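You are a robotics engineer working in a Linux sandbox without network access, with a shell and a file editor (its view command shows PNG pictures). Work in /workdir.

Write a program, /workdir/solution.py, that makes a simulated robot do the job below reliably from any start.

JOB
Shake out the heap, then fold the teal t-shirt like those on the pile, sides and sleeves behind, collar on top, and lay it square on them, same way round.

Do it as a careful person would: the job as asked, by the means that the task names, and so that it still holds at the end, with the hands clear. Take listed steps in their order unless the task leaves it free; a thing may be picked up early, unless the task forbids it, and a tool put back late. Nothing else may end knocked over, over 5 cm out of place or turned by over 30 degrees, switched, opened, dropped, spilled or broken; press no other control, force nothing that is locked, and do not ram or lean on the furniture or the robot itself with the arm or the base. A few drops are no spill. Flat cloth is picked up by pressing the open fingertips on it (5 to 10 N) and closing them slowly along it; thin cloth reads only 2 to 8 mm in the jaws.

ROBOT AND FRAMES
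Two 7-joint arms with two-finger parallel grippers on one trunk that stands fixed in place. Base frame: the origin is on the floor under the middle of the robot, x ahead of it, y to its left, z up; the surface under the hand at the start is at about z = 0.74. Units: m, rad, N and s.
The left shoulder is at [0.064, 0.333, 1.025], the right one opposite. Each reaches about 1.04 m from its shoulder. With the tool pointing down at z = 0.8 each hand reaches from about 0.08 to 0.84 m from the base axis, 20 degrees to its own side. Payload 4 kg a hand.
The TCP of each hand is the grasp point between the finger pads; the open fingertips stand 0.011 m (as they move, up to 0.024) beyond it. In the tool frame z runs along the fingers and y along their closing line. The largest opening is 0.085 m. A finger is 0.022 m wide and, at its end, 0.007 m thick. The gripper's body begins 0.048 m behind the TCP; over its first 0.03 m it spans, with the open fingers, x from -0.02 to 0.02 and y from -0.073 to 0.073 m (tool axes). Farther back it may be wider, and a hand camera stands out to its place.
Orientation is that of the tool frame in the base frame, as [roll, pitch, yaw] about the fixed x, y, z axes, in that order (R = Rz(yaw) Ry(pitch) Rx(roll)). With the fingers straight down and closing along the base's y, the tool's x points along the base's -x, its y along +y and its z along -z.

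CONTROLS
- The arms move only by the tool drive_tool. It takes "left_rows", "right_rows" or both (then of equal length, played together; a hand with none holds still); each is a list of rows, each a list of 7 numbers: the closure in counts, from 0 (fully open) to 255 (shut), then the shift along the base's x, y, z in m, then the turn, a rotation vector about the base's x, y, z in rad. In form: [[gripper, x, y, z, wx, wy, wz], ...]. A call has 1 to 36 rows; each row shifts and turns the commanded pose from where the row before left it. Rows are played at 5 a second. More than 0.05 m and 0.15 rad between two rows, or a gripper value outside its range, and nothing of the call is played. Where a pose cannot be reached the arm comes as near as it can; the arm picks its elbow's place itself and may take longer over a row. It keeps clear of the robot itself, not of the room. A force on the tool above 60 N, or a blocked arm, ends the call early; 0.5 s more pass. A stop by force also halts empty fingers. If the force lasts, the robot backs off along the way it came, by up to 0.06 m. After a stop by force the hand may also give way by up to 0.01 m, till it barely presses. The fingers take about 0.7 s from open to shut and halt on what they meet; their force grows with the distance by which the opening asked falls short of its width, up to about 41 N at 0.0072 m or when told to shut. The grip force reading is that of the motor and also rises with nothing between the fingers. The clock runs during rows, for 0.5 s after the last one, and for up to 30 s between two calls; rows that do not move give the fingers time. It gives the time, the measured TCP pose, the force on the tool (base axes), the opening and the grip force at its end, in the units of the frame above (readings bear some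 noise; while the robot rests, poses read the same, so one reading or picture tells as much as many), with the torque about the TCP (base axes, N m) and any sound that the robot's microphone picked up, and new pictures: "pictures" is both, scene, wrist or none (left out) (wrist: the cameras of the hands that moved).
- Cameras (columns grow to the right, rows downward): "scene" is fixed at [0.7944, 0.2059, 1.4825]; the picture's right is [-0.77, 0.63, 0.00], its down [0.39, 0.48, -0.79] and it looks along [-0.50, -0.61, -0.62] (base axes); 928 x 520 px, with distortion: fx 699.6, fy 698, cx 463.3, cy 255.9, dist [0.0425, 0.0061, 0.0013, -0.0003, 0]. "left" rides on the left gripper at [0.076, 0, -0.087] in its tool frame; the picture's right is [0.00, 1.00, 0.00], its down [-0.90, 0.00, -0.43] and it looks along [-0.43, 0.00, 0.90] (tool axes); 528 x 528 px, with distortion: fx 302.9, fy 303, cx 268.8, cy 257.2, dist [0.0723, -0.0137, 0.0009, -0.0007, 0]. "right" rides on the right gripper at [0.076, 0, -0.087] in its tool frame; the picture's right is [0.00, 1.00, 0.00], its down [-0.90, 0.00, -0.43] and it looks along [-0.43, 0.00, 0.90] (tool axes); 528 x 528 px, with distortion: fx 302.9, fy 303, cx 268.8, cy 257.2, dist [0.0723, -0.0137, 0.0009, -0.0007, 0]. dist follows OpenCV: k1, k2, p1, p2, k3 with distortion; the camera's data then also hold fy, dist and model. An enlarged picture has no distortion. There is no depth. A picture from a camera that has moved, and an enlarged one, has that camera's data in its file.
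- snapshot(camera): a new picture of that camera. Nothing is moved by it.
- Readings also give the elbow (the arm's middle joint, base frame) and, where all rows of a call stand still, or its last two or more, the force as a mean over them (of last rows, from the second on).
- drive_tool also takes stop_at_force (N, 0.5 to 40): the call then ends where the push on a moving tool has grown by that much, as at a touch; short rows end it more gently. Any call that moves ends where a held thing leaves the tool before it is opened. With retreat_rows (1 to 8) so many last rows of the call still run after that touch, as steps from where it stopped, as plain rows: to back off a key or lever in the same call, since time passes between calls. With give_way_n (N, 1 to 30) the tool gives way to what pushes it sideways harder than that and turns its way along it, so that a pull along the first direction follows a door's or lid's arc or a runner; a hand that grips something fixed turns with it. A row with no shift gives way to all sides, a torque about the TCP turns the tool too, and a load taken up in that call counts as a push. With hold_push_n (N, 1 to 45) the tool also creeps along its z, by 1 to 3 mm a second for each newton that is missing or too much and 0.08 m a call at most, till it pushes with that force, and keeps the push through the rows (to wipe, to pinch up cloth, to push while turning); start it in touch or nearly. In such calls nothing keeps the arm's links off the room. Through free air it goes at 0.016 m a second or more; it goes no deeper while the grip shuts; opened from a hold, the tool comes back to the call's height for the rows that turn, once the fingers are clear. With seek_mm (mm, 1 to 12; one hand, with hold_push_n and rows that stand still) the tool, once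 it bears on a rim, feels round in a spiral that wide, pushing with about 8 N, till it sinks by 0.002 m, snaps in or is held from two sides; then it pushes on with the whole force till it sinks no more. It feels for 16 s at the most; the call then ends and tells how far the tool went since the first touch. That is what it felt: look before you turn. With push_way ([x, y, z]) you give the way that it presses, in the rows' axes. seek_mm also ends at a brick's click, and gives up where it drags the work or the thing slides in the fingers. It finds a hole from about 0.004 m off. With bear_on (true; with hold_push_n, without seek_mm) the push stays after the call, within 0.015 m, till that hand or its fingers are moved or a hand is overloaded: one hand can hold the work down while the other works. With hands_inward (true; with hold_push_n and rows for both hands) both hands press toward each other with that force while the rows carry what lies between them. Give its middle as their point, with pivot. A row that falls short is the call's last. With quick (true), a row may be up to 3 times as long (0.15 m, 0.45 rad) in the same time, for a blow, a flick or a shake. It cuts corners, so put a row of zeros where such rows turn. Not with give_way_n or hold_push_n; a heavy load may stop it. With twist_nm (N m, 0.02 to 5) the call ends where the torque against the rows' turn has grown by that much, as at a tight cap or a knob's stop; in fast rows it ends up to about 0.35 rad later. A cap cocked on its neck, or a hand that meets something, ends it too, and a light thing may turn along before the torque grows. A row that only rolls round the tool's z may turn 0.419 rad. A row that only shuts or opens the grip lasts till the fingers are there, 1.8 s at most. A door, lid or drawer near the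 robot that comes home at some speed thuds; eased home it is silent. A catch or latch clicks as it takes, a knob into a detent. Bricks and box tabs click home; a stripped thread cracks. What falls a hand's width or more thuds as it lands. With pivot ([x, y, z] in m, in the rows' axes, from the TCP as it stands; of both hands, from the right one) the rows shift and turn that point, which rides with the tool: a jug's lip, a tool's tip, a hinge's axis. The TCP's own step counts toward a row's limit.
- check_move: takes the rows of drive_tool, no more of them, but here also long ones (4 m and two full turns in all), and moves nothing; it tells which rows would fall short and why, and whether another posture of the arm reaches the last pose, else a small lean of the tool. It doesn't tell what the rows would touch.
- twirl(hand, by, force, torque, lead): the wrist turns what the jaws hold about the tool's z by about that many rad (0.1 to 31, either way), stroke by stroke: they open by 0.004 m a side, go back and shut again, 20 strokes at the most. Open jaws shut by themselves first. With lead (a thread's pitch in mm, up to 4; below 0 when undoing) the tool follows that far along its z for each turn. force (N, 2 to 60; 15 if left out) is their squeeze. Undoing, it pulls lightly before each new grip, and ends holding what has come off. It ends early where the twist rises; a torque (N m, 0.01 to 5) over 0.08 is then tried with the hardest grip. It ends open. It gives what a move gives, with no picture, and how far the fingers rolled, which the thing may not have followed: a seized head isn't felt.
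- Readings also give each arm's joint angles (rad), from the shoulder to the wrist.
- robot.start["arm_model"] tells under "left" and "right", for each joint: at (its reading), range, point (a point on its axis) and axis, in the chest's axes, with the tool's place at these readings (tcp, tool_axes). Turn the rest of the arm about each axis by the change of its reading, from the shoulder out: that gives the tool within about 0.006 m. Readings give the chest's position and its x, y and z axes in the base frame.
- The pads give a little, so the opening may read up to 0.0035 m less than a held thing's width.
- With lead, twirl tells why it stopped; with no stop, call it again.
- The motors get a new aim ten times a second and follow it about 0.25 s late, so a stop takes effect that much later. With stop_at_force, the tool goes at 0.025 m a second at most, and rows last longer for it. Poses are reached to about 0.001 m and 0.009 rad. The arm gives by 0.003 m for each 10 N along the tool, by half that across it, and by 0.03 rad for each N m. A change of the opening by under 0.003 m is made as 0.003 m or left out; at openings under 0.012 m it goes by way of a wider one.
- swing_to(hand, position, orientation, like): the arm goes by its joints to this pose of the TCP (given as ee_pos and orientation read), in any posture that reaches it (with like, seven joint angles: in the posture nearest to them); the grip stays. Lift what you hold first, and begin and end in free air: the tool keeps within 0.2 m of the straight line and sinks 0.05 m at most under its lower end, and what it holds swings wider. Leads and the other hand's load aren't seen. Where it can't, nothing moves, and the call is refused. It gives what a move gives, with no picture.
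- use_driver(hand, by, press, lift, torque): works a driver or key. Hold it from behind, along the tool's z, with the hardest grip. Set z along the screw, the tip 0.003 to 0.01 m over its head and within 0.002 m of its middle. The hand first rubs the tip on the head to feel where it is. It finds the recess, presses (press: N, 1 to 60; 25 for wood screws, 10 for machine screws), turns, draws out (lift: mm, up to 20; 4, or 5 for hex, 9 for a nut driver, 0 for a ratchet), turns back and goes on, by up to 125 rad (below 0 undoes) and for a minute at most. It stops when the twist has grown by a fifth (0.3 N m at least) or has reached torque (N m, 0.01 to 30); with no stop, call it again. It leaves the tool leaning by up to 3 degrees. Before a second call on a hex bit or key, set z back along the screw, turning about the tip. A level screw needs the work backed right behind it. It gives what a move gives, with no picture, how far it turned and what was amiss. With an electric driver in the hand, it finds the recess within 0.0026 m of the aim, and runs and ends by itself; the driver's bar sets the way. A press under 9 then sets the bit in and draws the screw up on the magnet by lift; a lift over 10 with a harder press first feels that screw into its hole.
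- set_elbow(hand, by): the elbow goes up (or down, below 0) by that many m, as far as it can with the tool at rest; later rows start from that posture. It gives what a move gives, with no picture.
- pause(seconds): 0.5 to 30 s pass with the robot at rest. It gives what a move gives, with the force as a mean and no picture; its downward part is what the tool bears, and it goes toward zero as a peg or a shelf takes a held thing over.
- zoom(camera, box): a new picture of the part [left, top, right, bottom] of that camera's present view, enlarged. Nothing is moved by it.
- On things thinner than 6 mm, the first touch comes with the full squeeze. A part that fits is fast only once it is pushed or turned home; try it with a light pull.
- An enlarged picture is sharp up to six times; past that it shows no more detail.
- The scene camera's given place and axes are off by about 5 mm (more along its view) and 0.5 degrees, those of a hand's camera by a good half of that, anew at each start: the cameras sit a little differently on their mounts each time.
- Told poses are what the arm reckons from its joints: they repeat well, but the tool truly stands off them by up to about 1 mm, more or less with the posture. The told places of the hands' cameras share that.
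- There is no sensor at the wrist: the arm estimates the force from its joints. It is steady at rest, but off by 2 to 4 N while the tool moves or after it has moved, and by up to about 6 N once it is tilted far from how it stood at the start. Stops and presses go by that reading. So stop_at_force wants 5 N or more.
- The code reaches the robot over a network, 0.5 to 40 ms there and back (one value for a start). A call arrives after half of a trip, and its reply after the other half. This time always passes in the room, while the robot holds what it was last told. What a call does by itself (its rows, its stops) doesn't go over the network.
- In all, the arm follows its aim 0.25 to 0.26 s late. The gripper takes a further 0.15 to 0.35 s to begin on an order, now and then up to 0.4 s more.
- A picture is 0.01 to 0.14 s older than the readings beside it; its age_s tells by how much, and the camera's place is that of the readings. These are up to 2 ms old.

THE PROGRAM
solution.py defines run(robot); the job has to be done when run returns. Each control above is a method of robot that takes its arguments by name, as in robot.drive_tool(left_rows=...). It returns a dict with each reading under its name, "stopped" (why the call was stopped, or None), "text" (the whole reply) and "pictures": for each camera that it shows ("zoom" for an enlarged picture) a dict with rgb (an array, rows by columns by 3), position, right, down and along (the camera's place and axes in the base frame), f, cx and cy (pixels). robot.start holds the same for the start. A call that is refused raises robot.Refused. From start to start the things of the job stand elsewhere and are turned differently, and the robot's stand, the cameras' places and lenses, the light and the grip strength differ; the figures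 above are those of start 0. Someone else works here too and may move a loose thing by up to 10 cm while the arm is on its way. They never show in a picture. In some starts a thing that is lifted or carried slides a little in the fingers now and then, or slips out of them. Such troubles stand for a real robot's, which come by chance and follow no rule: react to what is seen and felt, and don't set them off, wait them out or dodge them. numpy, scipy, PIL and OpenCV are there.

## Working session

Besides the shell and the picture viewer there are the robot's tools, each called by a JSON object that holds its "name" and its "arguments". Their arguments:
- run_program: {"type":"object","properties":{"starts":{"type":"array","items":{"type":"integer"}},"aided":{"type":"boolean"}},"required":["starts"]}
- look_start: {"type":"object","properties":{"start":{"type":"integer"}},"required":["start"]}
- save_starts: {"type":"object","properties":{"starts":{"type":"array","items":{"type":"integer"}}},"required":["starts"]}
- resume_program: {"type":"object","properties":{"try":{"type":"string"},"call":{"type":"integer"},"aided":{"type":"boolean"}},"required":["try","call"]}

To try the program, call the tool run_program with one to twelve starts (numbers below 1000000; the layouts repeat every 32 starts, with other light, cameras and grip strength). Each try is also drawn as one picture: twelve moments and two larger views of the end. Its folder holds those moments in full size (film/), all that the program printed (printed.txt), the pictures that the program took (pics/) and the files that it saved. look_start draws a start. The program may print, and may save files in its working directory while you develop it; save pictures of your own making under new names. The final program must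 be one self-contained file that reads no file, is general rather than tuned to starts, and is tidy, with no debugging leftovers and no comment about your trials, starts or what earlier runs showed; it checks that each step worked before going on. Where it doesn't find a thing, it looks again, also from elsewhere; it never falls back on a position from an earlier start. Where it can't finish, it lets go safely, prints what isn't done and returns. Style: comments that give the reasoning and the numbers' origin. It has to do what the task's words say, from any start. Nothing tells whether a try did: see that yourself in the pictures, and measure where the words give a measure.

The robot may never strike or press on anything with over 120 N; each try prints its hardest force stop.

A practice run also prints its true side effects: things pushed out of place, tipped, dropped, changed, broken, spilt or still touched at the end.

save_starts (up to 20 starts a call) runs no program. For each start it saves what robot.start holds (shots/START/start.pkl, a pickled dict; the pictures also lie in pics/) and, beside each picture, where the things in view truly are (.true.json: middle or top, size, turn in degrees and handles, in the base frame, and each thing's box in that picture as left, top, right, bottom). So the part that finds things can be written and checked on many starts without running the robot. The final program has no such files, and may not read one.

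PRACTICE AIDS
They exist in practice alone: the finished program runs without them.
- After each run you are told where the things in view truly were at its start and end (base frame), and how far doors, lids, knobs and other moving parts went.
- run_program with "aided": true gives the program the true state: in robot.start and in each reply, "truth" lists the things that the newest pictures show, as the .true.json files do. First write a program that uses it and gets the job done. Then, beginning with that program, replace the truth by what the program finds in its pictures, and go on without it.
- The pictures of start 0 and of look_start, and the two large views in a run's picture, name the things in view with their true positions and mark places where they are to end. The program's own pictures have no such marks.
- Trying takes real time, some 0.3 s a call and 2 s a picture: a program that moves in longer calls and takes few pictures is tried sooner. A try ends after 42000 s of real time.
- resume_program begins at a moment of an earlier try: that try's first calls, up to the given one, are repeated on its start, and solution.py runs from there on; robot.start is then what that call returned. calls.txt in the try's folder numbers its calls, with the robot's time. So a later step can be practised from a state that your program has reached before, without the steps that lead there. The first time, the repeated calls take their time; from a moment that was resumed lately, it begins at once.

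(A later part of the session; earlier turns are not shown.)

```bash
cd /workdir; cat sim/fake.py; cat sim/world.py; cat tools/geo.py; cat tools/sheet.py
```

```text
from world import *
from kin import Arm
class Refused(Exception): pass
WALL=[-.63,-.68,-.545,-.55,-.555,-.555,-.565,-.52,-.62,-.48,-.48,-.555,-.60,-.485,-.64,-.575,-.535,-.515,-.575,-.495,-.50,-.585,-.64,-.51,-.48,-.49,-.515,-.49,-.48,-.475,-.47,-.475]
NEAR=[.22,.19,.245,.19,.20,.22,.21,.24,.20,.20,.29,.19,.24,.235,.21,.20,.24,.22,.19,.22,.27,.19,.20,.2,.25,.2,.25,.2,.22,.265,.2,.2]
def seg(a,b,r):
    n=max(2,int(np.linalg.norm(b-a)/.025)); return np.c_[np.linspace(a,b,n),np.full(n,r)]
def spheres(A,q,w):
    p,R,P,_=A.fk(q,True); t=lambda *v:p+R@v
    L={'upper':seg(P[1],P[3],.05),'fore':seg(P[3],P[5],.045),'wrist':seg(P[5],t(0,0,-.1),.043),
       'cam':np.array([[*t(.082,0,-.1),.03],[*t(.058,.03,-.155),.02],[*t(.058,-.03,-.155),.02]]),
       'hand':np.array([[*t(0,g*(.031+w*.26),-.063),.02] for g in(-1,1)]),'tip':np.array([[*t(0,g*(w/2+.003),tipz(w)-.008-k),.008] for g in(-1,1) for k in(0,.025)])}
    L['base']=seg(P[1]*[1,1,0]+[0,0,.76],P[1],.05); return L
class Fake:
    Refused=Refused
    def __init__(s,n,cloth=True,out='.',seed=0,slip=0,state=None,**k):
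        st=pickle.load(open(f'/workdir/shots/{n%32}/start.pkl','rb')); s.rng=np.random.default_rng(seed+n); s.out=out; s.cloth=cloth; s.slip=slip
        T=[t for c in('left','right','scene') for t in json.load(open(f'/workdir/shots/{n%32}/pics/000_{c}.true.json'))['things']]
        f=[t for t in T if t['name'].startswith('folded') and t['centre'][2]>.77]; pile=(*f[0]['centre'][:2],np.radians(f[0]['yaw']+90)) if f else(NEAR[n%32]+.23,WALL[n%32]+.76,.05)
        s.w=w=World(WALL[n%32],NEAR[n%32],pile,**k); s.A={h:Arm(st,h) for h in w.H}; s.q={h:np.array(state[h+'_joint angles']) if state else s.A[h].at.copy() for h in w.H}; s.n=0; s.warn=[]; s.k=0
        s.cam={}; s.cmd={}; s.F={h:0. for h in w.H}; s.lag={}; s.gq={h:[] for h in w.H}
        for h,H in w.H.items():
            H.p,H.R=s.A[h].fk(s.q[h]); s.cmd[h]=(H.p.copy(),H.R.copy()); s.lag[h]=[s.cmd[h]]*2; c=st['pictures'][h]; p0,R0=s.A[h].fk(s.A[h].at)
            s.cam[h]=(dict(c,rgb=None),R0.T@(c['position']-p0),{a:R0.T@c[a] for a in('right','down','along')},s.rng.normal(0,.0017,3),Rot.from_rotvec(s.rng.normal(0,.003,3)).as_matrix())
        s.scene=dict(st['pictures']['scene'],rgb=None); w.arms=s.arm_boxes; s.heap=[t for t in T if t['name']=='teal t-shirt'][0]['centre']
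        s.st0=st
    def begin(s,X=None):
        if X is not None: c=s.w.c; c.X[:,:3]=X; c.Ve[:]=0; c.m=-1
        s.start=dict(s.reply(['left','right','scene']),arm_model=s.st0['arm_model']); return s
    def arm_boxes(s):
        L=[]
        for h,A in s.A.items():
            p,R,P,_=A.fk(s.q[h],True)
            for a,b in((P[1]*[1,1,0]+[0,0,.74],P[1]),(P[1],P[3]),(P[3],P[5]),(P[5],p-.145*R[:,2])):
                z=(b-a)/np.linalg.norm(b-a); x=np.cross(z,[.1,.9,.2]); x/=np.linalg.norm(x); L.append(((a+b)/2,np.stack([x,np.cross(z,x),z],1),[.035,.035,np.linalg.norm(b-a)/2],(235,235,235)))
        return L
    def picture(s,n):
        if n=='scene': c=dict(s.scene); c['rgb']=render.draw(c,928,520,s.w,s.w.boxes())
        else:
            c,p,ax,dp,dR=s.cam[n]; H=s.w.H[n]; c=dict(c,position=H.p+H.R@p,**{a:H.R@v for a,v in ax.items()})
            c['rgb']=render.draw(dict(c,position=H.p+H.R@(p+dp),**{a:H.R@dR@v for a,v in ax.items()}),528,528,s.w,s.w.boxes())
        return c
    def reply(s,pics=(),stop=None):
        r={'time':round(s.w.t,1),'text':'','stopped':stop,'chest position':[0,0,1.0247],'chest axes':np.eye(3).tolist(),'pictures':{n:s.picture(n) for n in pics}}
        for h,H in s.w.H.items():
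            r.update({h+'_ee_pos':H.p.round(4).tolist(),h+'_orientation':Rot.from_matrix(H.R).as_euler('xyz').tolist(),h+'_joint angles':s.q[h].round(3).tolist(),
                      h+'_width':(H.read if H.shut else round(H.w,4)),h+'_contact_force':[0,0,round(s.F[h],1)],h+'_elbow':s.A[h].fk(s.q[h],True)[2][3].tolist()})
        if getattr(s,'aided',0): r['truth']=[dict(name='teal t-shirt',own_corners=[s.w.at(*p).round(3).tolist() for p in((-.23,0),(.23,0),(.347,.47),(-.347,.47))],neck=s.w.at(0,.606).round(3).tolist(),lies_open=0,top_z=0,centre=s.w.c.X[:,:3].mean(0).tolist())]
        return r
    def note(s,t):
        t=f'call {s.n}: {t}'
        if not any(x.split('=')[0]==t.split('=')[0] for x in s.warn): s.warn.append(t); open(s.out+'/warn.txt','a').write(t+'\n')
    def check(s):
        w=s.w; S={h:spheres(s.A[h],s.q[h],w.H[h].w) for h in s.A}
        for h,L in S.items():
            if s.q[h][1]<0.03 and s.n>3: s.note(f'{h} q2 ={s.q[h][1]:.2f}')
            for k,b in L.items():
                if k=='base': continue
                sup=np.array([w.support(x) for x in b])
                for nm,d,lim in(('wall',b[:,1]-w.wall,.012),('back',w.back-b[:,0],.012),('table',b[:,2]-sup+(k=='tip'),.003),('pole',np.hypot(b[:,0]-.05,b[:,1])-.025,.02)):
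                    if (d-b[:,3]).min()<lim: s.note(f'{h} {k} {nm} ={(d-b[:,3]).min():.3f}')
        for k,a in S['left'].items():
            for j,b in S['right'].items():
                d=(np.linalg.norm(a[:,None,:3]-b[:,:3],axis=2)-a[:,3:]-b[:,3]).min()
                if d<.025: s.note(f'left {k} right {j} ={d:.3f}')
    def solve(s,h,p,R):
        q,e=s.A[h].ik(p,R,s.q[h]); dq=abs(q-s.q[h]).max(); s.q[h]=q
        if dq>.45: s.note(f'{h} joint step ={dq:.2f}')
        if e>.002: s.note(f'{h} unreachable ={e:.3f} at {p.round(2)}'); return s.A[h].fk(q)
        return p,R
    def run(s,T,to,limit=60,push=None):
        w=s.w; N=max(1,round(T/.01)); A=dict(s.cmd); rv={h:Rot.from_matrix(t[1]@A[h][1].T).as_rotvec() for h,t in to.items()}
        for k in range(1,N+1):
            P={}
            for h,H in w.H.items():
                if h in to: s.cmd[h]=(A[h][0]+(to[h][0]-A[h][0])*k/N,Rot.from_rotvec(rv[h]*k/N).as_matrix()@A[h][1] if abs(rv[h]).max()>1e-9 else A[h][1])
                x=s.cmd[h]
                for j in(0,1): y=s.lag[h][j]; x=s.lag[h][j]=(y[0]+(x[0]-y[0])*.12,y[1]+(x[1]-y[1])*.12)
                u,_,v=np.linalg.svd(x[1]); p,R=x[0].copy(),u@v; tips=[p+R@[0,g*H.w/2,tipz(H.w)] for g in(-1,1)]
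                pen=max(w.support(t)+.002-t[2]+.011*abs(R[2,0]) for t in tips); s.F[h]=max(pen,0)*3300; p[2]+=max(pen,0); P[h]=(p,R)
                if push and h in push[0] and (H.aim>=H.w or s.F[h]>push[1]):
                    d=np.array([0,0,np.clip((s.F[h]-push[1])*.002,-.016,.03)*.01]); A[h]=(A[h][0]+d,A[h][1]); s.cmd[h]=(s.cmd[h][0]+d,s.cmd[h][1]); s.lag[h]=[(a+d,b) for a,b in s.lag[h]]; s.crept[h]=s.crept[h]+d
                    if h in to: to[h]=(to[h][0]+d,to[h][1])
                while s.gq[h] and s.gq[h][0][0]<=w.t: H.aim=s.gq[h].pop(0)[1]
            if s.cloth: w.tick(P)
            else:
                w.t+=.01
                for h,H in w.H.items(): H.p,H.R=P[h]; H.w+=np.clip(H.aim-H.w,-.001,.001); H.shut=H.w<.001; H.read=.0048
            if max(s.F.values())>limit:
                for h,H in w.H.items(): s.cmd[h]=(H.p-[0,0,min(s.F[h],4)/3300],H.R); s.lag[h]=[s.cmd[h]]*2
                return True
    def done(s,pics,stop=None):
        if s.cloth and getattr(s,'filming',0): s.w.shot('side' if max(H.p[2]*(len(H.held)>0) for H in s.w.H.values())>1.0 else 'top',f'#{s.n}')
        return s.reply(pics,stop)
    def drive_tool(s,left_rows=None,right_rows=None,pictures='none',quick=False,stop_at_force=None,hold_push_n=None,push_way=None):
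        s.n+=1; rows={h:np.array(r,float) for h,r in(('left',left_rows),('right',right_rows)) if r is not None}; m=3 if quick else 1; n=len(next(iter(rows.values()))); stop=None; w=s.w
        for r in rows.values():
            if len(r)!=n or not 1<=n<=36 or np.linalg.norm(r[:,1:4],axis=1).max()>.05*m or np.linalg.norm(r[:,4:],axis=1).max()>.42*m or r[:,0].min()<0 or r[:,0].max()>255 or not np.isfinite(r).all(): raise ValueError('bad rows')
        push=hold_push_n and(list(rows),hold_push_n); aim={h:s.cmd[h] for h in rows}; s.crept={h:np.zeros(3) for h in rows}; t0=w.t; had={h:len(H.held) for h,H in w.H.items()}
        for i in range(n):
            to={}; T=.2
            for h,r in rows.items():
                aim[h]=(aim[h][0]+r[i,1:4],Rot.from_rotvec(r[i,4:]).as_matrix()@aim[h][1]); to[h]=s.solve(h,aim[h][0]+s.crept[h],aim[h][1]); g=.085*(1-r[i,0]/255); H=w.H[h]
                last=s.gq[h][-1][1] if s.gq[h] else H.aim
                if abs(g-last)>1e-4:
                    s.gq[h].append((w.t+.25,g))
                    if not any(x[i,1:].any() for x in rows.values()): T=max(T,.45+abs(g-H.w)/.1)
                if stop_at_force: T=max(T,np.linalg.norm(r[i,1:4])/.025)
            s.check()
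            if s.run(T,to,stop_at_force or 60,push):
                stop='the force on the tool changed by as much as was asked' if stop_at_force else 'the force on the tool passed its limit at 60 N'
                if not stop_at_force: s.note('60 N stop')
                break
            for h,H in w.H.items():
                if len(H.held) and H.p[2]>.85 and s.rng.random()<s.slip: H.held=H.held[:0]; H.read=0.; stop=f'stopped in row {i} ({h} hand): the held thing left the tool'; s.note('slip')
            if stop: break
        s.run(.5,{},push=push)
        for h in rows: s.q[h]=s.A[h].ik(*s.cmd[h],s.q[h])[0]
        if w.t-t0>7 and any(had.values()): s.note(f'long call ={w.t-t0:.1f}')
        return s.done({'none':[],'scene':['scene'],'wrist':list(rows),'both':list(rows)+['scene']}[pictures],stop)
    def swing_to(s,hand,position,orientation,like=None):
        s.n+=1; q0=s.q[hand]; q,e=s.A[hand].ik(np.array(position),Rot.from_euler('xyz',orientation).as_matrix(),q0 if like is None else like,200)
        if e>.003: s.note('swing refused'); raise Refused('no posture')
        for k in range(1,13): s.q[hand]=q0+(q-q0)*k/12; s.check(); s.run(.2,{hand:s.A[hand].fk(s.q[hand])})
        s.run(.5,{}); return s.done([])
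    def pause(s,seconds): s.n+=1; s.run(seconds,{}); return s.reply()
    def snapshot(s,camera): s.n+=1; return s.reply([camera])
if __name__=='__main__':
    for run,n in(('008_start11',11),('008_start24',24),('007_start20',20)):
        f=Fake(n,False,'/tmp'); L=pickle.load(open(f'/workdir/runs/{run}/log.pkl','rb'))
        for i,(name,k,r) in enumerate(L):
            k=dict(k); k.pop('pictures',0); getattr(f,name)(**k)
            print(i+1,*[f"{np.round(r[h+'_joint angles'],2)[[0,1,2,4]]} {f.q[h][[0,1,2,4]].round(2)} |" for h in f.q],r['time'])
            for h in f.q: f.q[h]=np.array(r[h+'_joint angles']); f.cmd[h]=f.A[h].fk(f.q[h]); f.lag[h]=[f.cmd[h]]*2
        print(*f.warn,sep='\n')
import sys,os,json,pickle; sys.path[:0]=['/workdir/sim','/workdir/tools']
import numpy as np, cv2
from scipy.spatial.transform import Rotation as Rot
from cloth import *; import render
def rz(a): return Rot.from_euler('z',a).as_matrix()
def tipz(w): return 0.011+0.013*(1-(w/0.085)**2)
class Hand:
    def __init__(s,p):
        s.p=np.array(p,float); s.R=np.diag([1.,-1,-1]); s.w=0.085; s.aim=0.085; s.held=np.zeros(0,int); s.loc=None; s.drag=None; s.read=0.; s.shut=False
def folded(U):
    u,v=U.T.copy(); z=np.zeros(len(u)); m=abs(u)>.14; u[m]=np.sign(u[m])*(.28-abs(u[m])); z[m]-=.005
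    m=v<.255; v[m]=.51-v[m]; z[m]=-.015-z[m]; return np.c_[v-.438,-u,z]
class World:
    def __init__(s,wall=-0.6,near=0.22,pile=(0.44,0.13,0.),**k):
        s.c=Cloth(**k); s.wall,s.near,s.back=wall,near,near+0.8; s.pile=np.array(pile,float); s.c.lo=[-9,wall+.002,.7415]; s.c.hi=[s.back-.002,9,9]
        s.H={'left':Hand([.4,.4,1.6]),'right':Hand([.4,-.4,1.6])}; s.t=0; s.calm=0; s.film=[]; s.arms=lambda:[]; s.one_layer=False
    def support(s,p):
        l=rz(-s.pile[2])[:2,:2]@(p[:2]-s.pile[:2]); return 0.783 if abs(l[0])<.18 and abs(l[1])<.143 else 0.74
    def meshes(s):
        c=s.c; X=folded(c.U)@rz(s.pile[2]).T+[*s.pile[:2],0.783]; T=c.T[c.tl>0]
        return [(c.X[:,:3],c.U,c.T,c.tl),(X,c.U,T,np.ones(len(T)))]
    def boxes(s):
        R=rz(s.pile[2]); L=[(np.r_[s.pile[:2],.743]+R@[.005,-.008,0],R,[.185,.15,.003],(215,170,120)),(np.r_[s.pile[:2],.756]+R@[-.012,-.006,0],R,[.165,.14,.011],render.TEAL)]
        L.append((np.array([.62,s.pile[1]+.43,.78]),rz(.5),[.08,.08,.04],(235,190,50)))
        for h in s.H.values():
            for g in(-1,1):
                L.append((h.p+h.R@[0,g*(h.w/2+.0035),tipz(h.w)-.02],h.R,[.011,.0035,.02],(50,50,50))); L.append((h.p+h.R@[0,g*(h.w/2+.016),tipz(h.w)-.062],h.R,[.014,.012,.024],(40,40,40)))
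            L.append((h.p+h.R@[0,0,-.105],h.R,[.03,.04,.04],(35,35,35)))
        return L+s.arms()
    def colliders(s,vel):
        B=[box(np.r_[s.pile[:2],.74],rz(s.pile[2]),[.168,.131,.033],.013,s.c.mus),box([.62,s.pile[1]+.43,.76],np.eye(3),[.02,.02,.001],.09)]
        for n,h in s.H.items():
            for g in(-1,1):
                tz=tipz(h.w); gap=(h.p+h.R[:,2]*tz)[2]-s.support(h.p); bare=h.drag is not None and not len(h.drag[(g+1)//2][0]); tz-=-0.003 if bare else max(0,0.014-gap)+0.003
                B.append(box(h.p+h.R@[0,g*(max(h.w,.008)/2+.005),tz-.03],h.R,[.009,.0025,.03],.0045,.4,vel[n]))
            B.append(box(h.p+h.R@[0,0,-.14],h.R,[.015,.025,.075],.02,.3,vel[n]))
        return np.array(B)
    def attach(s,n,idx):
        h=s.H[n]; h.held=np.array(idx,int); h.loc=(s.c.X[h.held,:3]-h.p)@h.R; h.shut=True; h.w=h.aim=0.008
    def fingers(s,h,dt):
        c=s.c; L=(c.X[:,:3]-h.p)@h.R; tz=tipz(h.w)
        if h.aim>h.w+1e-4 and (not h.shut or h.aim>0.012):
            h.w=min(h.aim,h.w+0.12*dt); h.held=np.zeros(0,int); h.shut=False; h.drag=None
        elif h.aim<h.w-1e-4 and not h.shut:
            if h.drag is None:
                h.drag=[]
                for g in(-1,1):
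                    tip=h.p+h.R@[0,g*(h.w/2+.003),tz]; d=c.X[:,:3]-tip; a=h.R[:,1]*[1,1,0]; a/=np.linalg.norm(a)+1e-9
                    m=(abs(d@a)<.003+c.h*.45)&(abs(d@[-a[1],a[0],0])<.009+c.h*.4)&(abs(d[:,2])<.03)&(tip[2]-s.support(tip)<.009)
                    h.drag.append((np.where(m)[0],-g*a))
            mid=(abs(L[:,0])<.011+c.h*.3)&(abs(L[:,1])<h.w/2+.001)&(L[:,2]<tz+.004)&(L[:,2]>-.05); c.Ve[mid&(c.W>0),2]+=np.where(c.X[mid&(c.W>0),2]-s.support(h.p)<.012,0.15,0)*any(len(i) for i,_ in h.drag)
            h.w=max(h.aim,h.w-0.1*dt); m=(abs(L[:,0])<.011+c.h*.3)&(abs(L[:,1])<max(h.w/2,.004)+.002)&(L[:,2]<tz+.001)&(L[:,2]>-.04)
            if h.aim<.006 and h.w<=min(0.008+0.0004*m.sum()/c.layers,0.03):
                h.shut=True; h.drag=None
                if m.sum()>=2: h.held=np.where(m)[0]; h.loc=L[m]; h.read=float(np.clip(np.ceil(m.sum()/c.layers/5)*0.0024,0.0024,0.02))
                else: h.read=0.
        else: h.drag=None
    def tick(s,poses,dt=0.01):
        c=s.c; vel={n:(poses[n][0]-h.p)/dt if n in poses else np.zeros(3) for n,h in s.H.items()}; s.t+=dt
        awake=s.calm<0.6
        for n,h in s.H.items():
            mv=n in poses and (abs(vel[n]).max()>1e-4 or abs(poses[n][1]-h.R).max()>1e-5)
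            if (mv or (abs(h.aim-h.w)>1e-4 and not(h.shut and h.aim<.012))) and (len(h.held) or (abs(c.X[:,:3]-(h.p-.03*h.R[:,2]))<.075).all(1).any()): awake=True; s.calm=min(s.calm,0.3 if not len(h.held) else 0)
        if awake: B=s.colliders(vel)
        c.W[:]=1
        for n,h in s.H.items():
            if n in poses: h.p,h.R=poses[n]
            if abs(h.aim-h.w)>1e-4: s.fingers(h,dt)
            else: h.drag=None
            if len(h.held): c.W[h.held]=0; c.Ve[h.held,:3]=(h.p+h.loc@h.R.T-c.X[h.held,:3])/dt
            for i,a in h.drag or[]: c.W[i]=0; c.Ve[i,:3]=a*0.05
        if awake: c.step(dt,B); s.calm=s.calm+dt if c.M[0]<0.006 else 0
    def view(s,kind='top',n=330,txt=''):
        cam={'top':render.lookat([.58,s.wall+.48,4.7],[.58,s.wall+.48,.74],n*3.96/1.05,n,n,(1,0,0)),'side':render.lookat([1.9,s.wall-.7,1.9],[.55,s.wall+.4,1.0],n*1.75,n,n),
             'back':render.lookat([-1.2,s.wall+.9,1.9],[.55,s.wall+.4,1.0],n*1.75,n,n)}[kind]
        im=render.draw(cam,n,n,s,s.boxes(),False); cv2.putText(im,f'{s.t:.0f} {txt}',(3,12),0,.42,(255,40,40),1); return im
    def shot(s,kind='top',txt=''): s.film.append(s.view(kind,txt=txt))
    def save(s,path='/workdir/v/a.png',per=6): sheet(s.film,path,per)
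    # idealised helpers for physics studies
    def place(s,x,y,yaw,face=1):
        c=s.c; c.X[:,:3]=np.c_[c.U[:,1]-.31,-c.U[:,0]*face,.7418+(c.side*face+c.layers-1)*c.th/2]@rz(yaw).T+[x,y,0]; c.Ve[:]=0; c.m=-1; s.calm=0
        c.X[:,2]+=np.array([s.support(p)>.75 for p in c.X]).any()*.048
    def at(s,u,v): return s.c.X[s.c.idx(u,v),:3].copy()
    def go(s,T=None,v=0.25,**to):
        """to: hand=(pos, R or None)"""
        to={n:(t if isinstance(t,tuple) else(t,None)) for n,t in to.items()}; A={n:(s.H[n].p.copy(),s.H[n].R.copy()) for n in to}
        if T is None: T=max([np.linalg.norm(t[0]-A[n][0])/v for n,t in to.items()]+[.1])
        N=max(1,round(T/.01)); rv={n:np.zeros(3) if t[1] is None else Rot.from_matrix(t[1]@A[n][1].T).as_rotvec() for n,t in to.items()}
        for k in range(1,N+1): s.tick({n:(A[n][0]+(np.array(t[0])-A[n][0])*k/N,Rot.from_rotvec(rv[n]*k/N).as_matrix()@A[n][1]) for n,t in to.items()})
    def pinch(s,w=0.05,**to):
        """to: hand=(xy, closing azimuth in deg)"""
        for n,(p,a) in to.items(): h=s.H[n]; h.w=h.aim=w; h.shut=False; h.held=np.zeros(0,int); h.R=down(a); h.p=np.r_[p[:2],max(.8,s.c.X[np.linalg.norm(s.c.X[:,:2]-p[:2],axis=1)<.05,2].max(initial=0)+.03)]
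        s.go(**{n:np.r_[s.H[n].p[:2],s.support(s.H[n].p)+tipz(w)+.002] for n in to})
        for n in to: s.H[n].aim=0
        for k in range(int(w/.001)+3): s.tick({n:(np.r_[s.H[n].p[:2],s.support(s.H[n].p)+tipz(s.H[n].w)+.002],s.H[n].R) for n in to})
    def free(s,*names,w=0.04):
        for n in names: s.H[n].aim=w
        s.go(.4); s.go(**{n:s.H[n].p+[0,0,.1] for n in names})
        for n in names: s.H[n].p=np.array([0,0,9.])
        s.go(.4)
def down(a): return rz(np.radians(a-90))@np.diag([1.,-1,-1])
def sheet(L,path='/workdir/v/a.png',per=6):
    L=list(L)+[0*L[0]]*(-len(L)%per); cv2.imwrite(path,np.vstack([np.hstack(L[i:i+per]) for i in range(0,len(L),per)])[:,:,::-1])
import numpy as np, cv2, json, pickle
def load(path):
    d=json.load(open(path.replace('.png','.json')))
    d={k:(np.array(v) if isinstance(v,list) else v) for k,v in d.items()}
    d['rgb']=cv2.imread(path)[:,:,::-1].copy()
    return d
def project(c,P):
    P=np.asarray(P,float)-c['position']
    z=P@c['along']; x=(P@c['right'])/z; y=(P@c['down'])/z
    k1,k2,p1,p2,k3=c.get('dist',np.zeros(5))
    r2=x*x+y*y; g=1+k1*r2+k2*r2*r2+k3*r2**3
    u=x*g+2*p1*x*y+p2*(r2+2*x*x); v=y*g+p1*(r2+2*y*y)+2*p2*x*y
    bad=(z<=0)|(r2>2.2)
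    return np.stack([np.where(bad,-1e4,u*c['f']+c['cx']),np.where(bad,-1e4,v*c.get('fy',c['f'])+c['cy'])],-1)
def top(c,z=0.74,xr=(0,1.1),yr=(-0.8,1.0),res=0.002,mask_hand=True):
    xs=np.arange(xr[1],xr[0],-res); ys=np.arange(yr[1],yr[0],-res)
    X,Y=np.meshgrid(xs,ys,indexing='ij')
    uv=project(c,np.stack([X,Y,np.full_like(X,z)],-1)).astype(np.float32)
    im=cv2.remap(c['rgb'],uv[...,0],uv[...,1],cv2.INTER_LINEAR)
    return im,uv
def grid(im,xr,yr,res):
    im=im.copy()
    for x in np.arange(np.ceil(xr[0]*10)/10,xr[1],0.1):
        r=int((xr[1]-x)/res); cv2.line(im,(0,r),(8,r),(255,0,0),1); cv2.putText(im,f'{x:.1f}',(10,r+4),0,0.35,(255,0,0),1)
        for y in np.arange(np.ceil(yr[0]*10)/10,yr[1],0.1):
            cv2.circle(im,(int((yr[1]-y)/res),r),1,(255,0,0),-1)
    for y in np.arange(np.ceil(yr[0]*10)/10,yr[1],0.1):
        c=int((yr[1]-y)/res); cv2.putText(im,f'{y:.1f}',(c-10,12),0,0.35,(255,0,0),1)
    return im
import sys, cv2, numpy as np, os
# usage: sheet.py height per_row files...
H=int(sys.argv[1]); W=int(sys.argv[2]); ims=[]
for f in sys.argv[3:]:
    im=cv2.imread(f); im=cv2.resize(im,(int(im.shape[1]*H/im.shape[0]),H),interpolation=cv2.INTER_AREA)
    cv2.putText(im,os.path.basename(f)[:-4],(3,14),0,0.45,(0,0,255),1); ims.append(im)
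rows=[[]]
for im in ims:
    if sum(i.shape[1] for i in rows[-1])+im.shape[1]>W and rows[-1]: rows.append([])
    rows[-1].append(im)
rows=[np.hstack(r) for r in rows]; w=max(r.shape[1] for r in rows)
cv2.imwrite('/workdir/v/a.png',np.vstack([np.pad(r,((0,0),(0,w-r.shape[1]),(0,0))) for r in rows]))
```

```bash
cd /workdir; cat sim/cloth.py; cat sim/render.py; cat sim/t2.py; cat tools/kin.py
```

```text
import numpy as np, cv2
from scipy.spatial import Delaunay
from jit import *
# half outline (u right, v up from hem); flag: the edge that starts here is a seam
HALF=[((0,0),0),((.23,0),1),((.23,.385),1),((.255,.358),0),((.347,.47),1),((.222,.572),1),((.085,.605),1),((.072,.622),0),((.04,.61),0),((0,.606),0)]
def outline():
    P=[p for p,_ in HALF]; S=[s for _,s in HALF]
    return np.array(P+[(-x,y) for x,y in P[-2:0:-1]]),S[:-1]+S[-2::-1]
def mesh(h,layers):
    P,S=outline(); Bp=[];seam=[]
    for i in range(len(P)):
        a,b=P[i],P[(i+1)%len(P)]; n=max(1,round(np.linalg.norm(b-a)/h))
        for k in range(n): Bp.append(a+(b-a)*k/n); seam.append(S[i] or (k==0 and S[i-1]))
    c=(P*1000).astype(np.float32); rng=np.random.default_rng(0)
    G=np.array([(x+h/2*(j%2),y) for j,y in enumerate(np.arange(0,.65,h*.866)) for x in np.arange(-.4,.4,h)])+rng.normal(0,h*.03,2)
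    G=np.array([g for g in G if cv2.pointPolygonTest(c,tuple(g*1000),True)>h*550])
    U=np.vstack([Bp,G]); T=Delaunay(U).simplices
    T=np.array([t for t in T if cv2.pointPolygonTest(c,tuple(U[t].mean(0)*1000),True)>0.3]); nb=len(Bp)
    for _ in range(5):
        A=np.zeros_like(U);C=np.zeros(len(U))
        for a,b in((0,1),(1,2),(2,0),(1,0),(2,1),(0,2)): np.add.at(A,T[:,a],U[T[:,b]]); np.add.at(C,T[:,a],1)
        U[nb:]=(A/C[:,None])[nb:]
    side=np.zeros(len(U)); tl=np.ones(len(T))
    if layers==2:
        sh=np.zeros(len(U),bool); sh[:nb]=seam; m=np.arange(len(U)); m[~sh]=len(U)+np.arange((~sh).sum())
        side=np.r_[np.where(sh,0,1),-np.ones((~sh).sum())]; U=np.vstack([U,U[~sh]]); tl=np.r_[tl,-tl]; T=np.vstack([T,m[T]])
    return U,T.astype(np.int32),side,tl
@jit
def build(X:V,U:V,T:I,n:int,nt:int,head:I,nxt:I,Pv:I,Pt:I,Ps:D,r:float,near:float,cell:float,cap:int):
    for i in range(32768): head[i]=-1
    for i in range(n):
        p=X[i]/cell; k=(int(p.x)&31)+((int(p.y)&31)<<5)+((int(p.z)&31)<<10); nxt[i]=head[k]; head[k]=i
    m=0
    for t in range(nt):
        ia=T[3*t]; ib=T[3*t+1]; ic=T[3*t+2]; a=X[ia]; b=X[ib]; c=X[ic]
        lo=(min(a,b,c)-r)/cell; hi=(max(a,b,c)+r)/cell; mid=(a+b+c)/3; um=(U[ia]+U[ib]+U[ic])/3
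        R=sqrt(max(sq(a-mid),sq(b-mid),sq(c-mid)))+r; R=R*R; N=cross(b-a,c-a); N=N/(norm(N)+1e-12)
        ea=cross(N,b-a); ea=ea/(norm(ea)+1e-12); eb=cross(N,c-b); eb=eb/(norm(eb)+1e-12); ec=cross(N,a-c); ec=ec/(norm(ec)+1e-12)
        for z in range(int(lo.z),int(hi.z)+1):
            for y in range(int(lo.y),int(hi.y)+1):
                for x in range(int(lo.x),int(hi.x)+1):
                    i=head[(x&31)+((y&31)<<5)+((z&31)<<10)]
                    while i>=0:
                        p=X[i]
                        if sq(p-mid)<R and sq(U[i]-um)>near*near and i!=ia and i!=ib and i!=ic:
                            d=dot(p-a,N)
                            if abs(d)<r and min(dot(p-a,ea),dot(p-b,eb),dot(p-c,ec))>-0.55*r and m<cap:
                                Pv[m]=i; Pt[m]=t; Ps[m]=1.0
                                if d<0: Ps[m]=-1.0
                                m+=1
                        i=nxt[i]
    return m
@jit
def near_boxes(X:V,n:int,Bx:V,nb:int,L:I,r:float):
    m=0
    for b in range(nb):
        c=Bx[8*b]; u=Bx[8*b+1]; v=Bx[8*b+2]; w=Bx[8*b+3]; h=Bx[8*b+4]; R=norm(h)+r+Bx[8*b+6].x
        for i in range(n):
            p=X[i]-c
            if sq(p)<R*R:
                q=max(abs(vec(dot(p,u),dot(p,v),dot(p,w)))-h,0.0)
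                if norm(q)<r+Bx[8*b+6].x: L[2*m]=i; L[2*m+1]=b; m+=1
    return m
@jit
def sub(X:V,O:V,Ve:V,Ac:V,X0:V,W:D,n:int,E:I,L:D,ne:int,Q:I,K:V,nq:int,T:I,Pv:I,Pt:I,Ps:D,m:int,Bx:V,nb:int,BL:I,mb:int,
        dt:float,drag:float,soft:float,th:float,mu:float,mus:float,lo:float,hi:float,bd:float,count:int,lim:float,M:D):
    for it in range(count):
        if it%2==0:
            for i in range(n): Ac[i]=vec(0,0,0); O[i]=X[i]+bd*Ve[i]
            for q in range(nq):
                a=Q[4*q]; b=Q[4*q+1]; c=Q[4*q+2]; d=Q[4*q+3]; k=K[q]; k0=k.x; k1=k.y; k2=k.z; k3=k.w
                f=k0*O[a]+k1*O[b]+k2*O[c]+k3*O[d]
                Ac[a]-=k0*f; Ac[b]-=k1*f; Ac[c]-=k2*f; Ac[d]-=k3*f
        g=vec(0,0,-9.81*dt); dd=1-drag*dt
        for i in range(n):
            O[i]=X[i]
            if W[i]>0: X[i]+=dt*(Ve[i]*dd+g+Ac[i]*(dt*W[i]))
            else: X[i]+=dt*Ve[i]
        for e in range(ne):
            a=E[2*e]; b=E[2*e+1]; p=X[a]-X[b]; s=1-L[e]/(norm(p)+1e-9); wa=W[a]; wb=W[b]
            p=p*(max(s,max(s,-1.0)*soft)/(wa+wb+1e-9)); X[a]-=wa*p; X[b]+=wb*p
        for j in range(m):
            i=Pv[j]; t=3*Pt[j]; a=T[t]; b=T[t+1]; c=T[t+2]; A=X[a]; u=X[b]-A; v=X[c]-A; p=X[i]-A
            N=cross(u,v); n2=sq(N)+1e-18; N1=N*(Ps[j]/sqrt(n2)); s=dot(p,N1)
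            if s>th: continue
            pn=cross(N,p)/n2; wb=dot(pn,v)*-1; wc=dot(pn,u); wb=wb*-1; wc=wc*-1; wa=1-wb-wc; mn=min(wa,wb,wc)
            if mn<-0.12:
                if s<0: Ps[j]=-Ps[j]
                continue
            wa=max(wa,0); wb=max(wb,0); wc=max(wc,0); f=1/(wa+wb+wc); wa*=f; wb*=f; wc*=f
            den=W[i]+wa*wa*W[a]+wb*wb*W[b]+wc*wc*W[c]
            if den<0.05: continue
            s=min(th-s,0.0003); rel=X[i]-O[i]-wa*(A-O[a])-wb*(X[b]-O[b])-wc*(X[c]-O[c]); vn=dot(rel,N1)
            s=min(s,max(0.00004-vn,0.0)); rel-=N1*vn
            f=(N1*s-rel*min(1.0,mus*s/(norm(rel)+1e-12)))/den
            X[i]+=f*W[i]; X[a]-=f*(wa*W[a]); X[b]-=f*(wb*W[b]); X[c]-=f*(wc*W[c])
        for b in range(nb): Bx[8*b]+=Bx[8*b+5]*dt
        for j in range(mb):
            i=BL[2*j]; b=8*BL[2*j+1]
            if W[i]==0: continue
            p=X[i]-Bx[b]; u=Bx[b+1]; v=Bx[b+2]; w=Bx[b+3]; h=Bx[b+4]; l=vec(dot(p,u),dot(p,v),dot(p,w))
            o=l-max(min(l,h),-h); s=norm(o); R=Bx[b+6].x
            if s<R:
                if s<1e-9: N1=p/(norm(p)+1e-9)
                else: N1=(o.x*u+o.y*v+o.z*w)/s
                rel=X[i]-O[i]-Bx[b+5]*dt; vn=dot(rel,N1); s=min(R-s,max(0.00006-vn,0.0)); rel-=N1*vn
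                X[i]+=N1*s-rel*min(1.0,Bx[b+6].y*s/(norm(rel)+1e-12))
        far=0.0; vm=0.0
        for i in range(n):
            p=X[i]; p2=max(min(p,hi),lo); o=p2-p; s=sq(o)
            if s>0 and W[i]>0:
                rel=p2-O[i]; rel-=o*(dot(rel,o)/s); p=p2-rel*min(1.0,mu*sqrt(s)/(norm(rel)+1e-12)); X[i]=p
            Ve[i]=(p-O[i])/dt; far=max(far,sq(p-X0[i])); vm+=sq(Ve[i])
        M[0]=sqrt(vm/n)
        if far>lim*lim: return -(it+1)
    return count
def v4(a): return np.ascontiguousarray(np.pad(np.asarray(a,float),((0,0),(0,4-np.shape(a)[1]))))
class Cloth:
    def __init__(s,h=0.0115,layers=1,c=0.02,mu=0.6,mus=0.45,drag=2.5,soft=0.03,dt=0.0004):
        s.h,s.layers,s.mu,s.mus,s.drag,s.soft,s.dt=h,layers,mu,mus,drag,soft,dt
        U,T,side,s.tl=mesh(h,layers); s.U,s.T,s.n,s.side=U,np.ascontiguousarray(T),len(U),side; s.th=0.003 if layers==1 else 0.002
        s.U4=v4(np.c_[U,side*h]); ed={}
        for k,t in enumerate(T):
            for i in range(3): ed.setdefault(tuple(sorted((t[i],t[(i+1)%3]))),[]).append((t[(i+2)%3],s.tl[k]))
        E=np.array(list(ed)); used=[set() for _ in U]; col=[]
        for a,b in E: k=min(set(range(20))-used[a]-used[b]); used[a].add(k); used[b].add(k); col.append(k)
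        s.E=np.ascontiguousarray(E[np.argsort(col,kind='stable')],np.int32); s.L=np.linalg.norm(U[s.E[:,0]]-U[s.E[:,1]],axis=1)
        Q=np.array([(*e,o[0][0],o[1][0]) for e,o in ed.items() if len(o)==2 and o[0][1]==o[1][1]]); Q=Q[np.random.default_rng(0).permutation(len(Q))]
        cr=lambda a,b:abs(a[:,0]*b[:,1]-a[:,1]*b[:,0]); cot=lambda a,b:(a*b).sum(1)/cr(a,b); x0,x1,x2,x3=(U[Q[:,i]] for i in range(4))
        c01,c02,c03,c04=cot(x1-x0,x2-x0),cot(x1-x0,x3-x0),cot(x0-x1,x2-x1),cot(x0-x1,x3-x1); A=(cr(x1-x0,x2-x0)+cr(x1-x0,x3-x0))/2
        s.K=np.ascontiguousarray(np.stack([c03+c04,c01+c02,-c01-c03,-c02-c04],1)*np.sqrt(9.81*c**3/(.866*h*h)/np.maximum(A,.6*h*h))[:,None]); s.Q=np.ascontiguousarray(Q,np.int32)
        s.X=v4(np.c_[U,0.745+side*s.th/2]); s.O=s.X.copy(); s.X0=s.X.copy(); s.Ve=0*s.X; s.Ac=0*s.X; s.W=np.ones(s.n); s.M=np.zeros(1)
        s.head=np.zeros(32768,np.int32); s.nxt=np.zeros(s.n,np.int32); s.cap=120000
        s.Pv=np.zeros(s.cap,np.int32); s.Pt=s.Pv.copy(); s.Ps=np.zeros(s.cap); s.BL=np.zeros(40*s.n,np.int32); s.m=-1; s.age=0
        s.lo=[-9,-9,0.7415]; s.hi=[9,9,9]
    def idx(s,u,v): return int(np.argmin(np.linalg.norm(s.U-[u,v],axis=1)))
    def step(s,t,Bx):
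        k=round(t/s.dt); mb=near_boxes(s.X,s.n,Bx,len(Bx),s.BL,0.02)
        while k>0:
            if s.m<0: s.m=build(s.X,s.U4,s.T,s.n,len(s.T),s.head,s.nxt,s.Pv,s.Pt,s.Ps,s.th+0.004,1.25*s.h,0.016,s.cap); s.X0[:]=s.X
            r=sub(s.X,s.O,s.Ve,s.Ac,s.X0,s.W,s.n,s.E,s.L,len(s.L),s.Q,s.K,len(s.Q),s.T,s.Pv,s.Pt,s.Ps,s.m,Bx,len(Bx),s.BL,mb,s.dt,s.drag,s.soft,s.th,s.mu,s.mus,s.lo,s.hi,0.004,k,0.003,s.M)
            if r<0: s.m=-1
            k-=abs(r)
def box(c,R,half,r,mu=0.5,vel=(0,0,0)): return v4([c,R[:,0],R[:,1],R[:,2],half,vel,[r,mu,0],[0,0,0]])
import numpy as np, cv2
from jit import *
from cloth import v4
@jit
def raster(P:V,A:V,T:I,nt:int,Z:D,Out:V,Id:I,w:int,h:int,id0:int):
    for t in range(nt):
        ia=T[3*t]; ib=T[3*t+1]; ic=T[3*t+2]; a=P[ia]; b=P[ib]; c=P[ic]; lo=min(a,b,c); hi=max(a,b,c)
        if lo.z<=0: continue
        d=cross(b-a,c-a).z
        if abs(d)<1e-9: continue
        for y in range(max(int(lo.y)+1,0),min(int(hi.y)+1,h)):
            for x in range(max(int(lo.x)+1,0),min(int(hi.x)+1,w)):
                p=vec(x,y,0); wa=cross(b-p,c-p).z/d; wb=cross(c-p,a-p).z/d; wc=1-wa-wb
                if min(wa,wb,wc)<-1e-6: continue
                wa*=a.z; wb*=b.z; wc*=c.z; z=wa+wb+wc; k=y*w+x
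                if z>Z[k]:
                    Z[k]=z; Out[k]=(A[ia]*wa+A[ib]*wb+A[ic]*wc)/z; Id[k]=id0
                    if d>0: Id[k]=id0+1
TEAL=np.array([52,112,122.])
def texture(front):
    im=np.zeros((700,800,3),np.uint8); im[:]=TEAL; px=lambda u,v:(int(400+u*1000),int(660-v*1000)); top=.622
    cv2.ellipse(im,px(0,top),(72,88 if front else 28),0,0,180,tuple(TEAL*.8),7)
    if front:
        cv2.rectangle(im,px(-.067,top-.185),px(.067,top-.322),(240,185,35),-1)
        for u in(-.062,.062):
            for v in(.228,.283): cv2.rectangle(im,px(u-.019,top-v+.015),px(u+.019,top-v-.015),(225,225,225),-1)
        cv2.rectangle(im,px(-.018,top-.245),px(.018,top-.265),(50,50,50),-1); cv2.putText(im,'MAKE IT',px(-.066,top-.355),0,1.05,(225,225,225),4)
    return im
TEX=[texture(1),texture(0)]
CUBE=np.array([[x,y,z] for x in(-1,1) for y in(-1,1) for z in(-1,1)],float)
FACES=[(0,1,3,2),(4,6,7,5),(0,4,5,1),(2,3,7,6),(0,2,6,4),(1,5,7,3)]
QT=np.array([[0,1,2],[0,2,3]],np.int32); _rays={}
def draw(cam,w,h,world,boxes,real=True):
    R=np.stack([cam['right'],cam['down'],cam['along']]); o=np.array(cam['position']); f,fy,cx,cy=cam['f'],cam.get('fy',cam['f']),cam['cx'],cam['cy']
    u,v=np.meshgrid(np.arange(w),np.arange(h)); ray=np.stack([(u-cx)/f,(v-cy)/fy,np.ones_like(u)],-1)@R
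    with np.errstate(all='ignore'):
        t=np.stack([(0.74-o[2])/ray[...,2],(world.wall-o[1])/ray[...,1],(world.back-o[0])/ray[...,0]],-1); t[~(t>0)]=50
    if not real: t[...,1:]=50
    k=t.argmin(-1); t=t.min(-1); P=o+ray*t[...,None]; img=np.array([[200,190,172],[196,196,188],[190,190,184.]])[k]
    img[(k==0)&(P[...,0]<world.near)]=70; img[(k==0)&((P[...,1]<world.wall)|(P[...,0]>world.back))]=130
    if not real: img[(k==0)&((P[...,0]%0.1<0.002)|(P[...,1]%0.1<0.002))]*=0.85
    Z=np.ascontiguousarray(1/t); Out=np.zeros((h,w,4)); Id=np.zeros((h,w),np.int32); L=np.array([-.2,.25,.95])
    def put(X,A,T,i):
        c=(X-o)@R.T; z=np.where(c[:,2]>0.02,1/np.maximum(c[:,2],0.02),-1)
        raster(v4(np.c_[c[:,0]*z*f+cx,c[:,1]*z*fy+cy,z]),v4(A),np.ascontiguousarray(T),len(T),Z,Out,Id,w,h,i)
    for c,Rb,half,col in boxes:
        X=c+(CUBE*half)@Rb.T
        for j,q in enumerate(FACES): put(X[list(q)],np.tile(np.array(col,float)*(.6+.4*abs(Rb[:,j//2]@L)),(4,1)),QT,1)
    for X,U,T,tl in world.meshes():
        N=np.zeros_like(X); n=np.cross(X[T[:,1]]-X[T[:,0]],X[T[:,2]]-X[T[:,0]])
        for j in range(3): np.add.at(N,T[:,j],n)
        N/=np.linalg.norm(N,axis=1)[:,None]+1e-12; A=np.c_[U,.55+.48*abs(N@L)]
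        put(X,A,T[tl>0],3)
        if (tl<0).any(): put(X,A,T[tl<0],5)
    m=(Id==1)|(Id==2); img[m]=Out[m,:3]
    for tex,m in zip(TEX,(Id==3,Id>3)):
        a=Out[m]; img[m]=tex[np.clip(660-a[:,1]*1000,0,699).astype(int),np.clip(400+a[:,0]*1000,0,799).astype(int)]*a[:,2:3]
    D=(1/Z).astype(np.float32); ao=np.zeros_like(D)
    for r in(2,5,9):
        for dx,dy in((r,0),(-r,0),(0,r),(0,-r)): ao+=np.clip(np.minimum(D-np.roll(D,(dy,dx),(0,1)),0.02)+np.minimum(D-np.roll(D,(-dy,-dx),(0,1)),0.02)*(abs(D-np.roll(D,(-dy,-dx),(0,1)))<0.02),0,0.012)
    img*=(1-3.5*ao)[...,None]; img=np.clip(img,0,255).astype(np.uint8)
    if real:
        key=(w,f,cx)
        if key not in _rays:
            K=np.array([[f,0,cx],[0,fy,cy],[0,0,1]]); _rays[key]=cv2.undistortPoints(np.stack([u,v],-1).reshape(-1,1,2).astype(np.float32),K,cam['dist'],P=K).reshape(h,w,2)
        img=cv2.remap(img,_rays[key],None,cv2.INTER_LINEAR,borderMode=cv2.BORDER_REPLICATE)
        img=np.clip(cv2.GaussianBlur(img,(0,0),0.7)+np.random.normal(0,2,img.shape),0,255).astype(np.uint8)
    return img
def lookat(p,t,f,w,h,up=(0,0,1)):
    a=np.array(t,float)-p; a/=np.linalg.norm(a); r=np.cross(a,up); r/=np.linalg.norm(r)
    return dict(position=np.array(p,float),right=r,down=np.cross(a,r),along=a,f=f,cx=w/2,cy=h/2)
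from world import *
from multiprocessing import Pool
A=np.array
def job(a):
    seed,c=a; rng=np.random.default_rng(seed); w=World(wall=-0.55,pile=(.43,.2,0),c=c); w.place(.58,-.15,rng.uniform(0,6.3),1); w.c.X[:,:2]=w.c.X[:,:2]; w.c.lo[1]=-9; w.c.hi[0]=9
    def hold(n,uv):
        h=w.H[n]; h.p=w.at(*uv); h.R=down(rng.uniform(-90,90)); w.attach(n,np.where(np.linalg.norm(w.c.X[:,:3]-h.p,axis=1)+np.maximum(0,np.linalg.norm(w.c.U-uv,axis=1)-.03)<.014)[0])
    hold('left',(.215,.015)); w.go(left=A([.6,.1,1.62]),v=.5); w.go(1.5); w.shot('side',f'{c}')
    hold('right',[(-.33,.465),(-.27,.51),(-.22,.555)][seed%3]); d=np.linalg.norm(w.c.U[w.H['left'].held].mean(0)-w.c.U[w.H['right'].held].mean(0))-.015
    both=lambda x,z:dict(left=A([x,-.44+d,z]),right=A([x,-.44,z]))
    w.go(**both(.72,1.35),v=.4); w.c.lo[1]=-.55
    for z in(1.47,1.33,1.47,1.35): w.go(.2,**both(.72,z))
    w.go(.5); w.shot('side'); w.go(**both(.74,1.2)); w.go(**both(.3,.83)); w.free('left','right'); w.shot()
    for uv,col in(((.222,.572),(255,0,0)),((.347,.47),(0,0,255)),((-.23,0),(0,255,0))):
        p=w.at(*uv); cv2.circle(w.film[-1],(int(165-(p[1]-w.wall-.48)*330/1.05),int(165-(p[0]-.58)*330/1.05)),3,col,-1)
    return w.film
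with Pool(2) as p: R=p.map(job,[(k+6*i,c) for i,c in enumerate((.018,.026)) for k in range(6)])
sheet(sum(R,[]))
import numpy as np, pickle
from scipy.spatial.transform import Rotation as Rot
from scipy.optimize import least_squares
def rod(a,t):
    K=np.array([[0,-a[2],a[1]],[a[2],0,-a[0]],[-a[1],a[0],0]]); return np.eye(3)+np.sin(t)*K+(1-np.cos(t))*K@K
class Arm:
    def __init__(s,start,h):
        m=start['arm_model'][h]; c=np.array(start['chest position'])
        s.at=np.array(m['at']); s.rng=np.array(m['range']); s.pt=np.array(m['point'])+c
        s.ax=np.array(m['axis']); s.ax/=np.linalg.norm(s.ax,axis=1)[:,None]
        s.tcp=np.array(m['tcp'])+c; s.R=np.array(m['tool_axes']).T
    def fk(s,q,full=False):
        R=np.eye(3);t=np.zeros(3);P=[];A=[]
        for i in range(7):
            P.append(R@s.pt[i]+t);A.append(R@s.ax[i])
            Ri=rod(s.ax[i],q[i]-s.at[i]); t=t+R@(s.pt[i]-Ri@s.pt[i]); R=R@Ri
        if full: return R@s.tcp+t,R@s.R,np.array(P),np.array(A)
        return R@s.tcp+t,R@s.R
    def ik(s,p,R,q0,it=60):
        q=np.array(q0,float)
        for k in range(it):
            a,B,P,A=s.fk(q,True)
            e=np.r_[p-a,0.3*Rot.from_matrix(R@B.T).as_rotvec()]
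            if np.linalg.norm(e)<3e-4: break
            J=np.vstack([np.cross(A,a-P).T,0.3*A.T])
            dq=J.T@np.linalg.solve(J@J.T+1e-3*np.eye(6),e)
            lock=((q<=s.rng[:,0]+1e-6)&(dq<0))|((q>=s.rng[:,1]-1e-6)&(dq>0))
            if lock.any():
                J[:,lock]=0; dq=J.T@np.linalg.solve(J@J.T+1e-3*np.eye(6),e)
            q=np.clip(q+dq*min(1,0.4/max(1e-9,abs(dq).max())),s.rng[:,0],s.rng[:,1])
        return q,np.linalg.norm(e)
def tool(z,x):
    z=np.array(z,float);z/=np.linalg.norm(z);x=np.array(x,float);x-=z*(x@z);x/=np.linalg.norm(x)
    return np.stack([x,np.cross(z,x),z],1)
```

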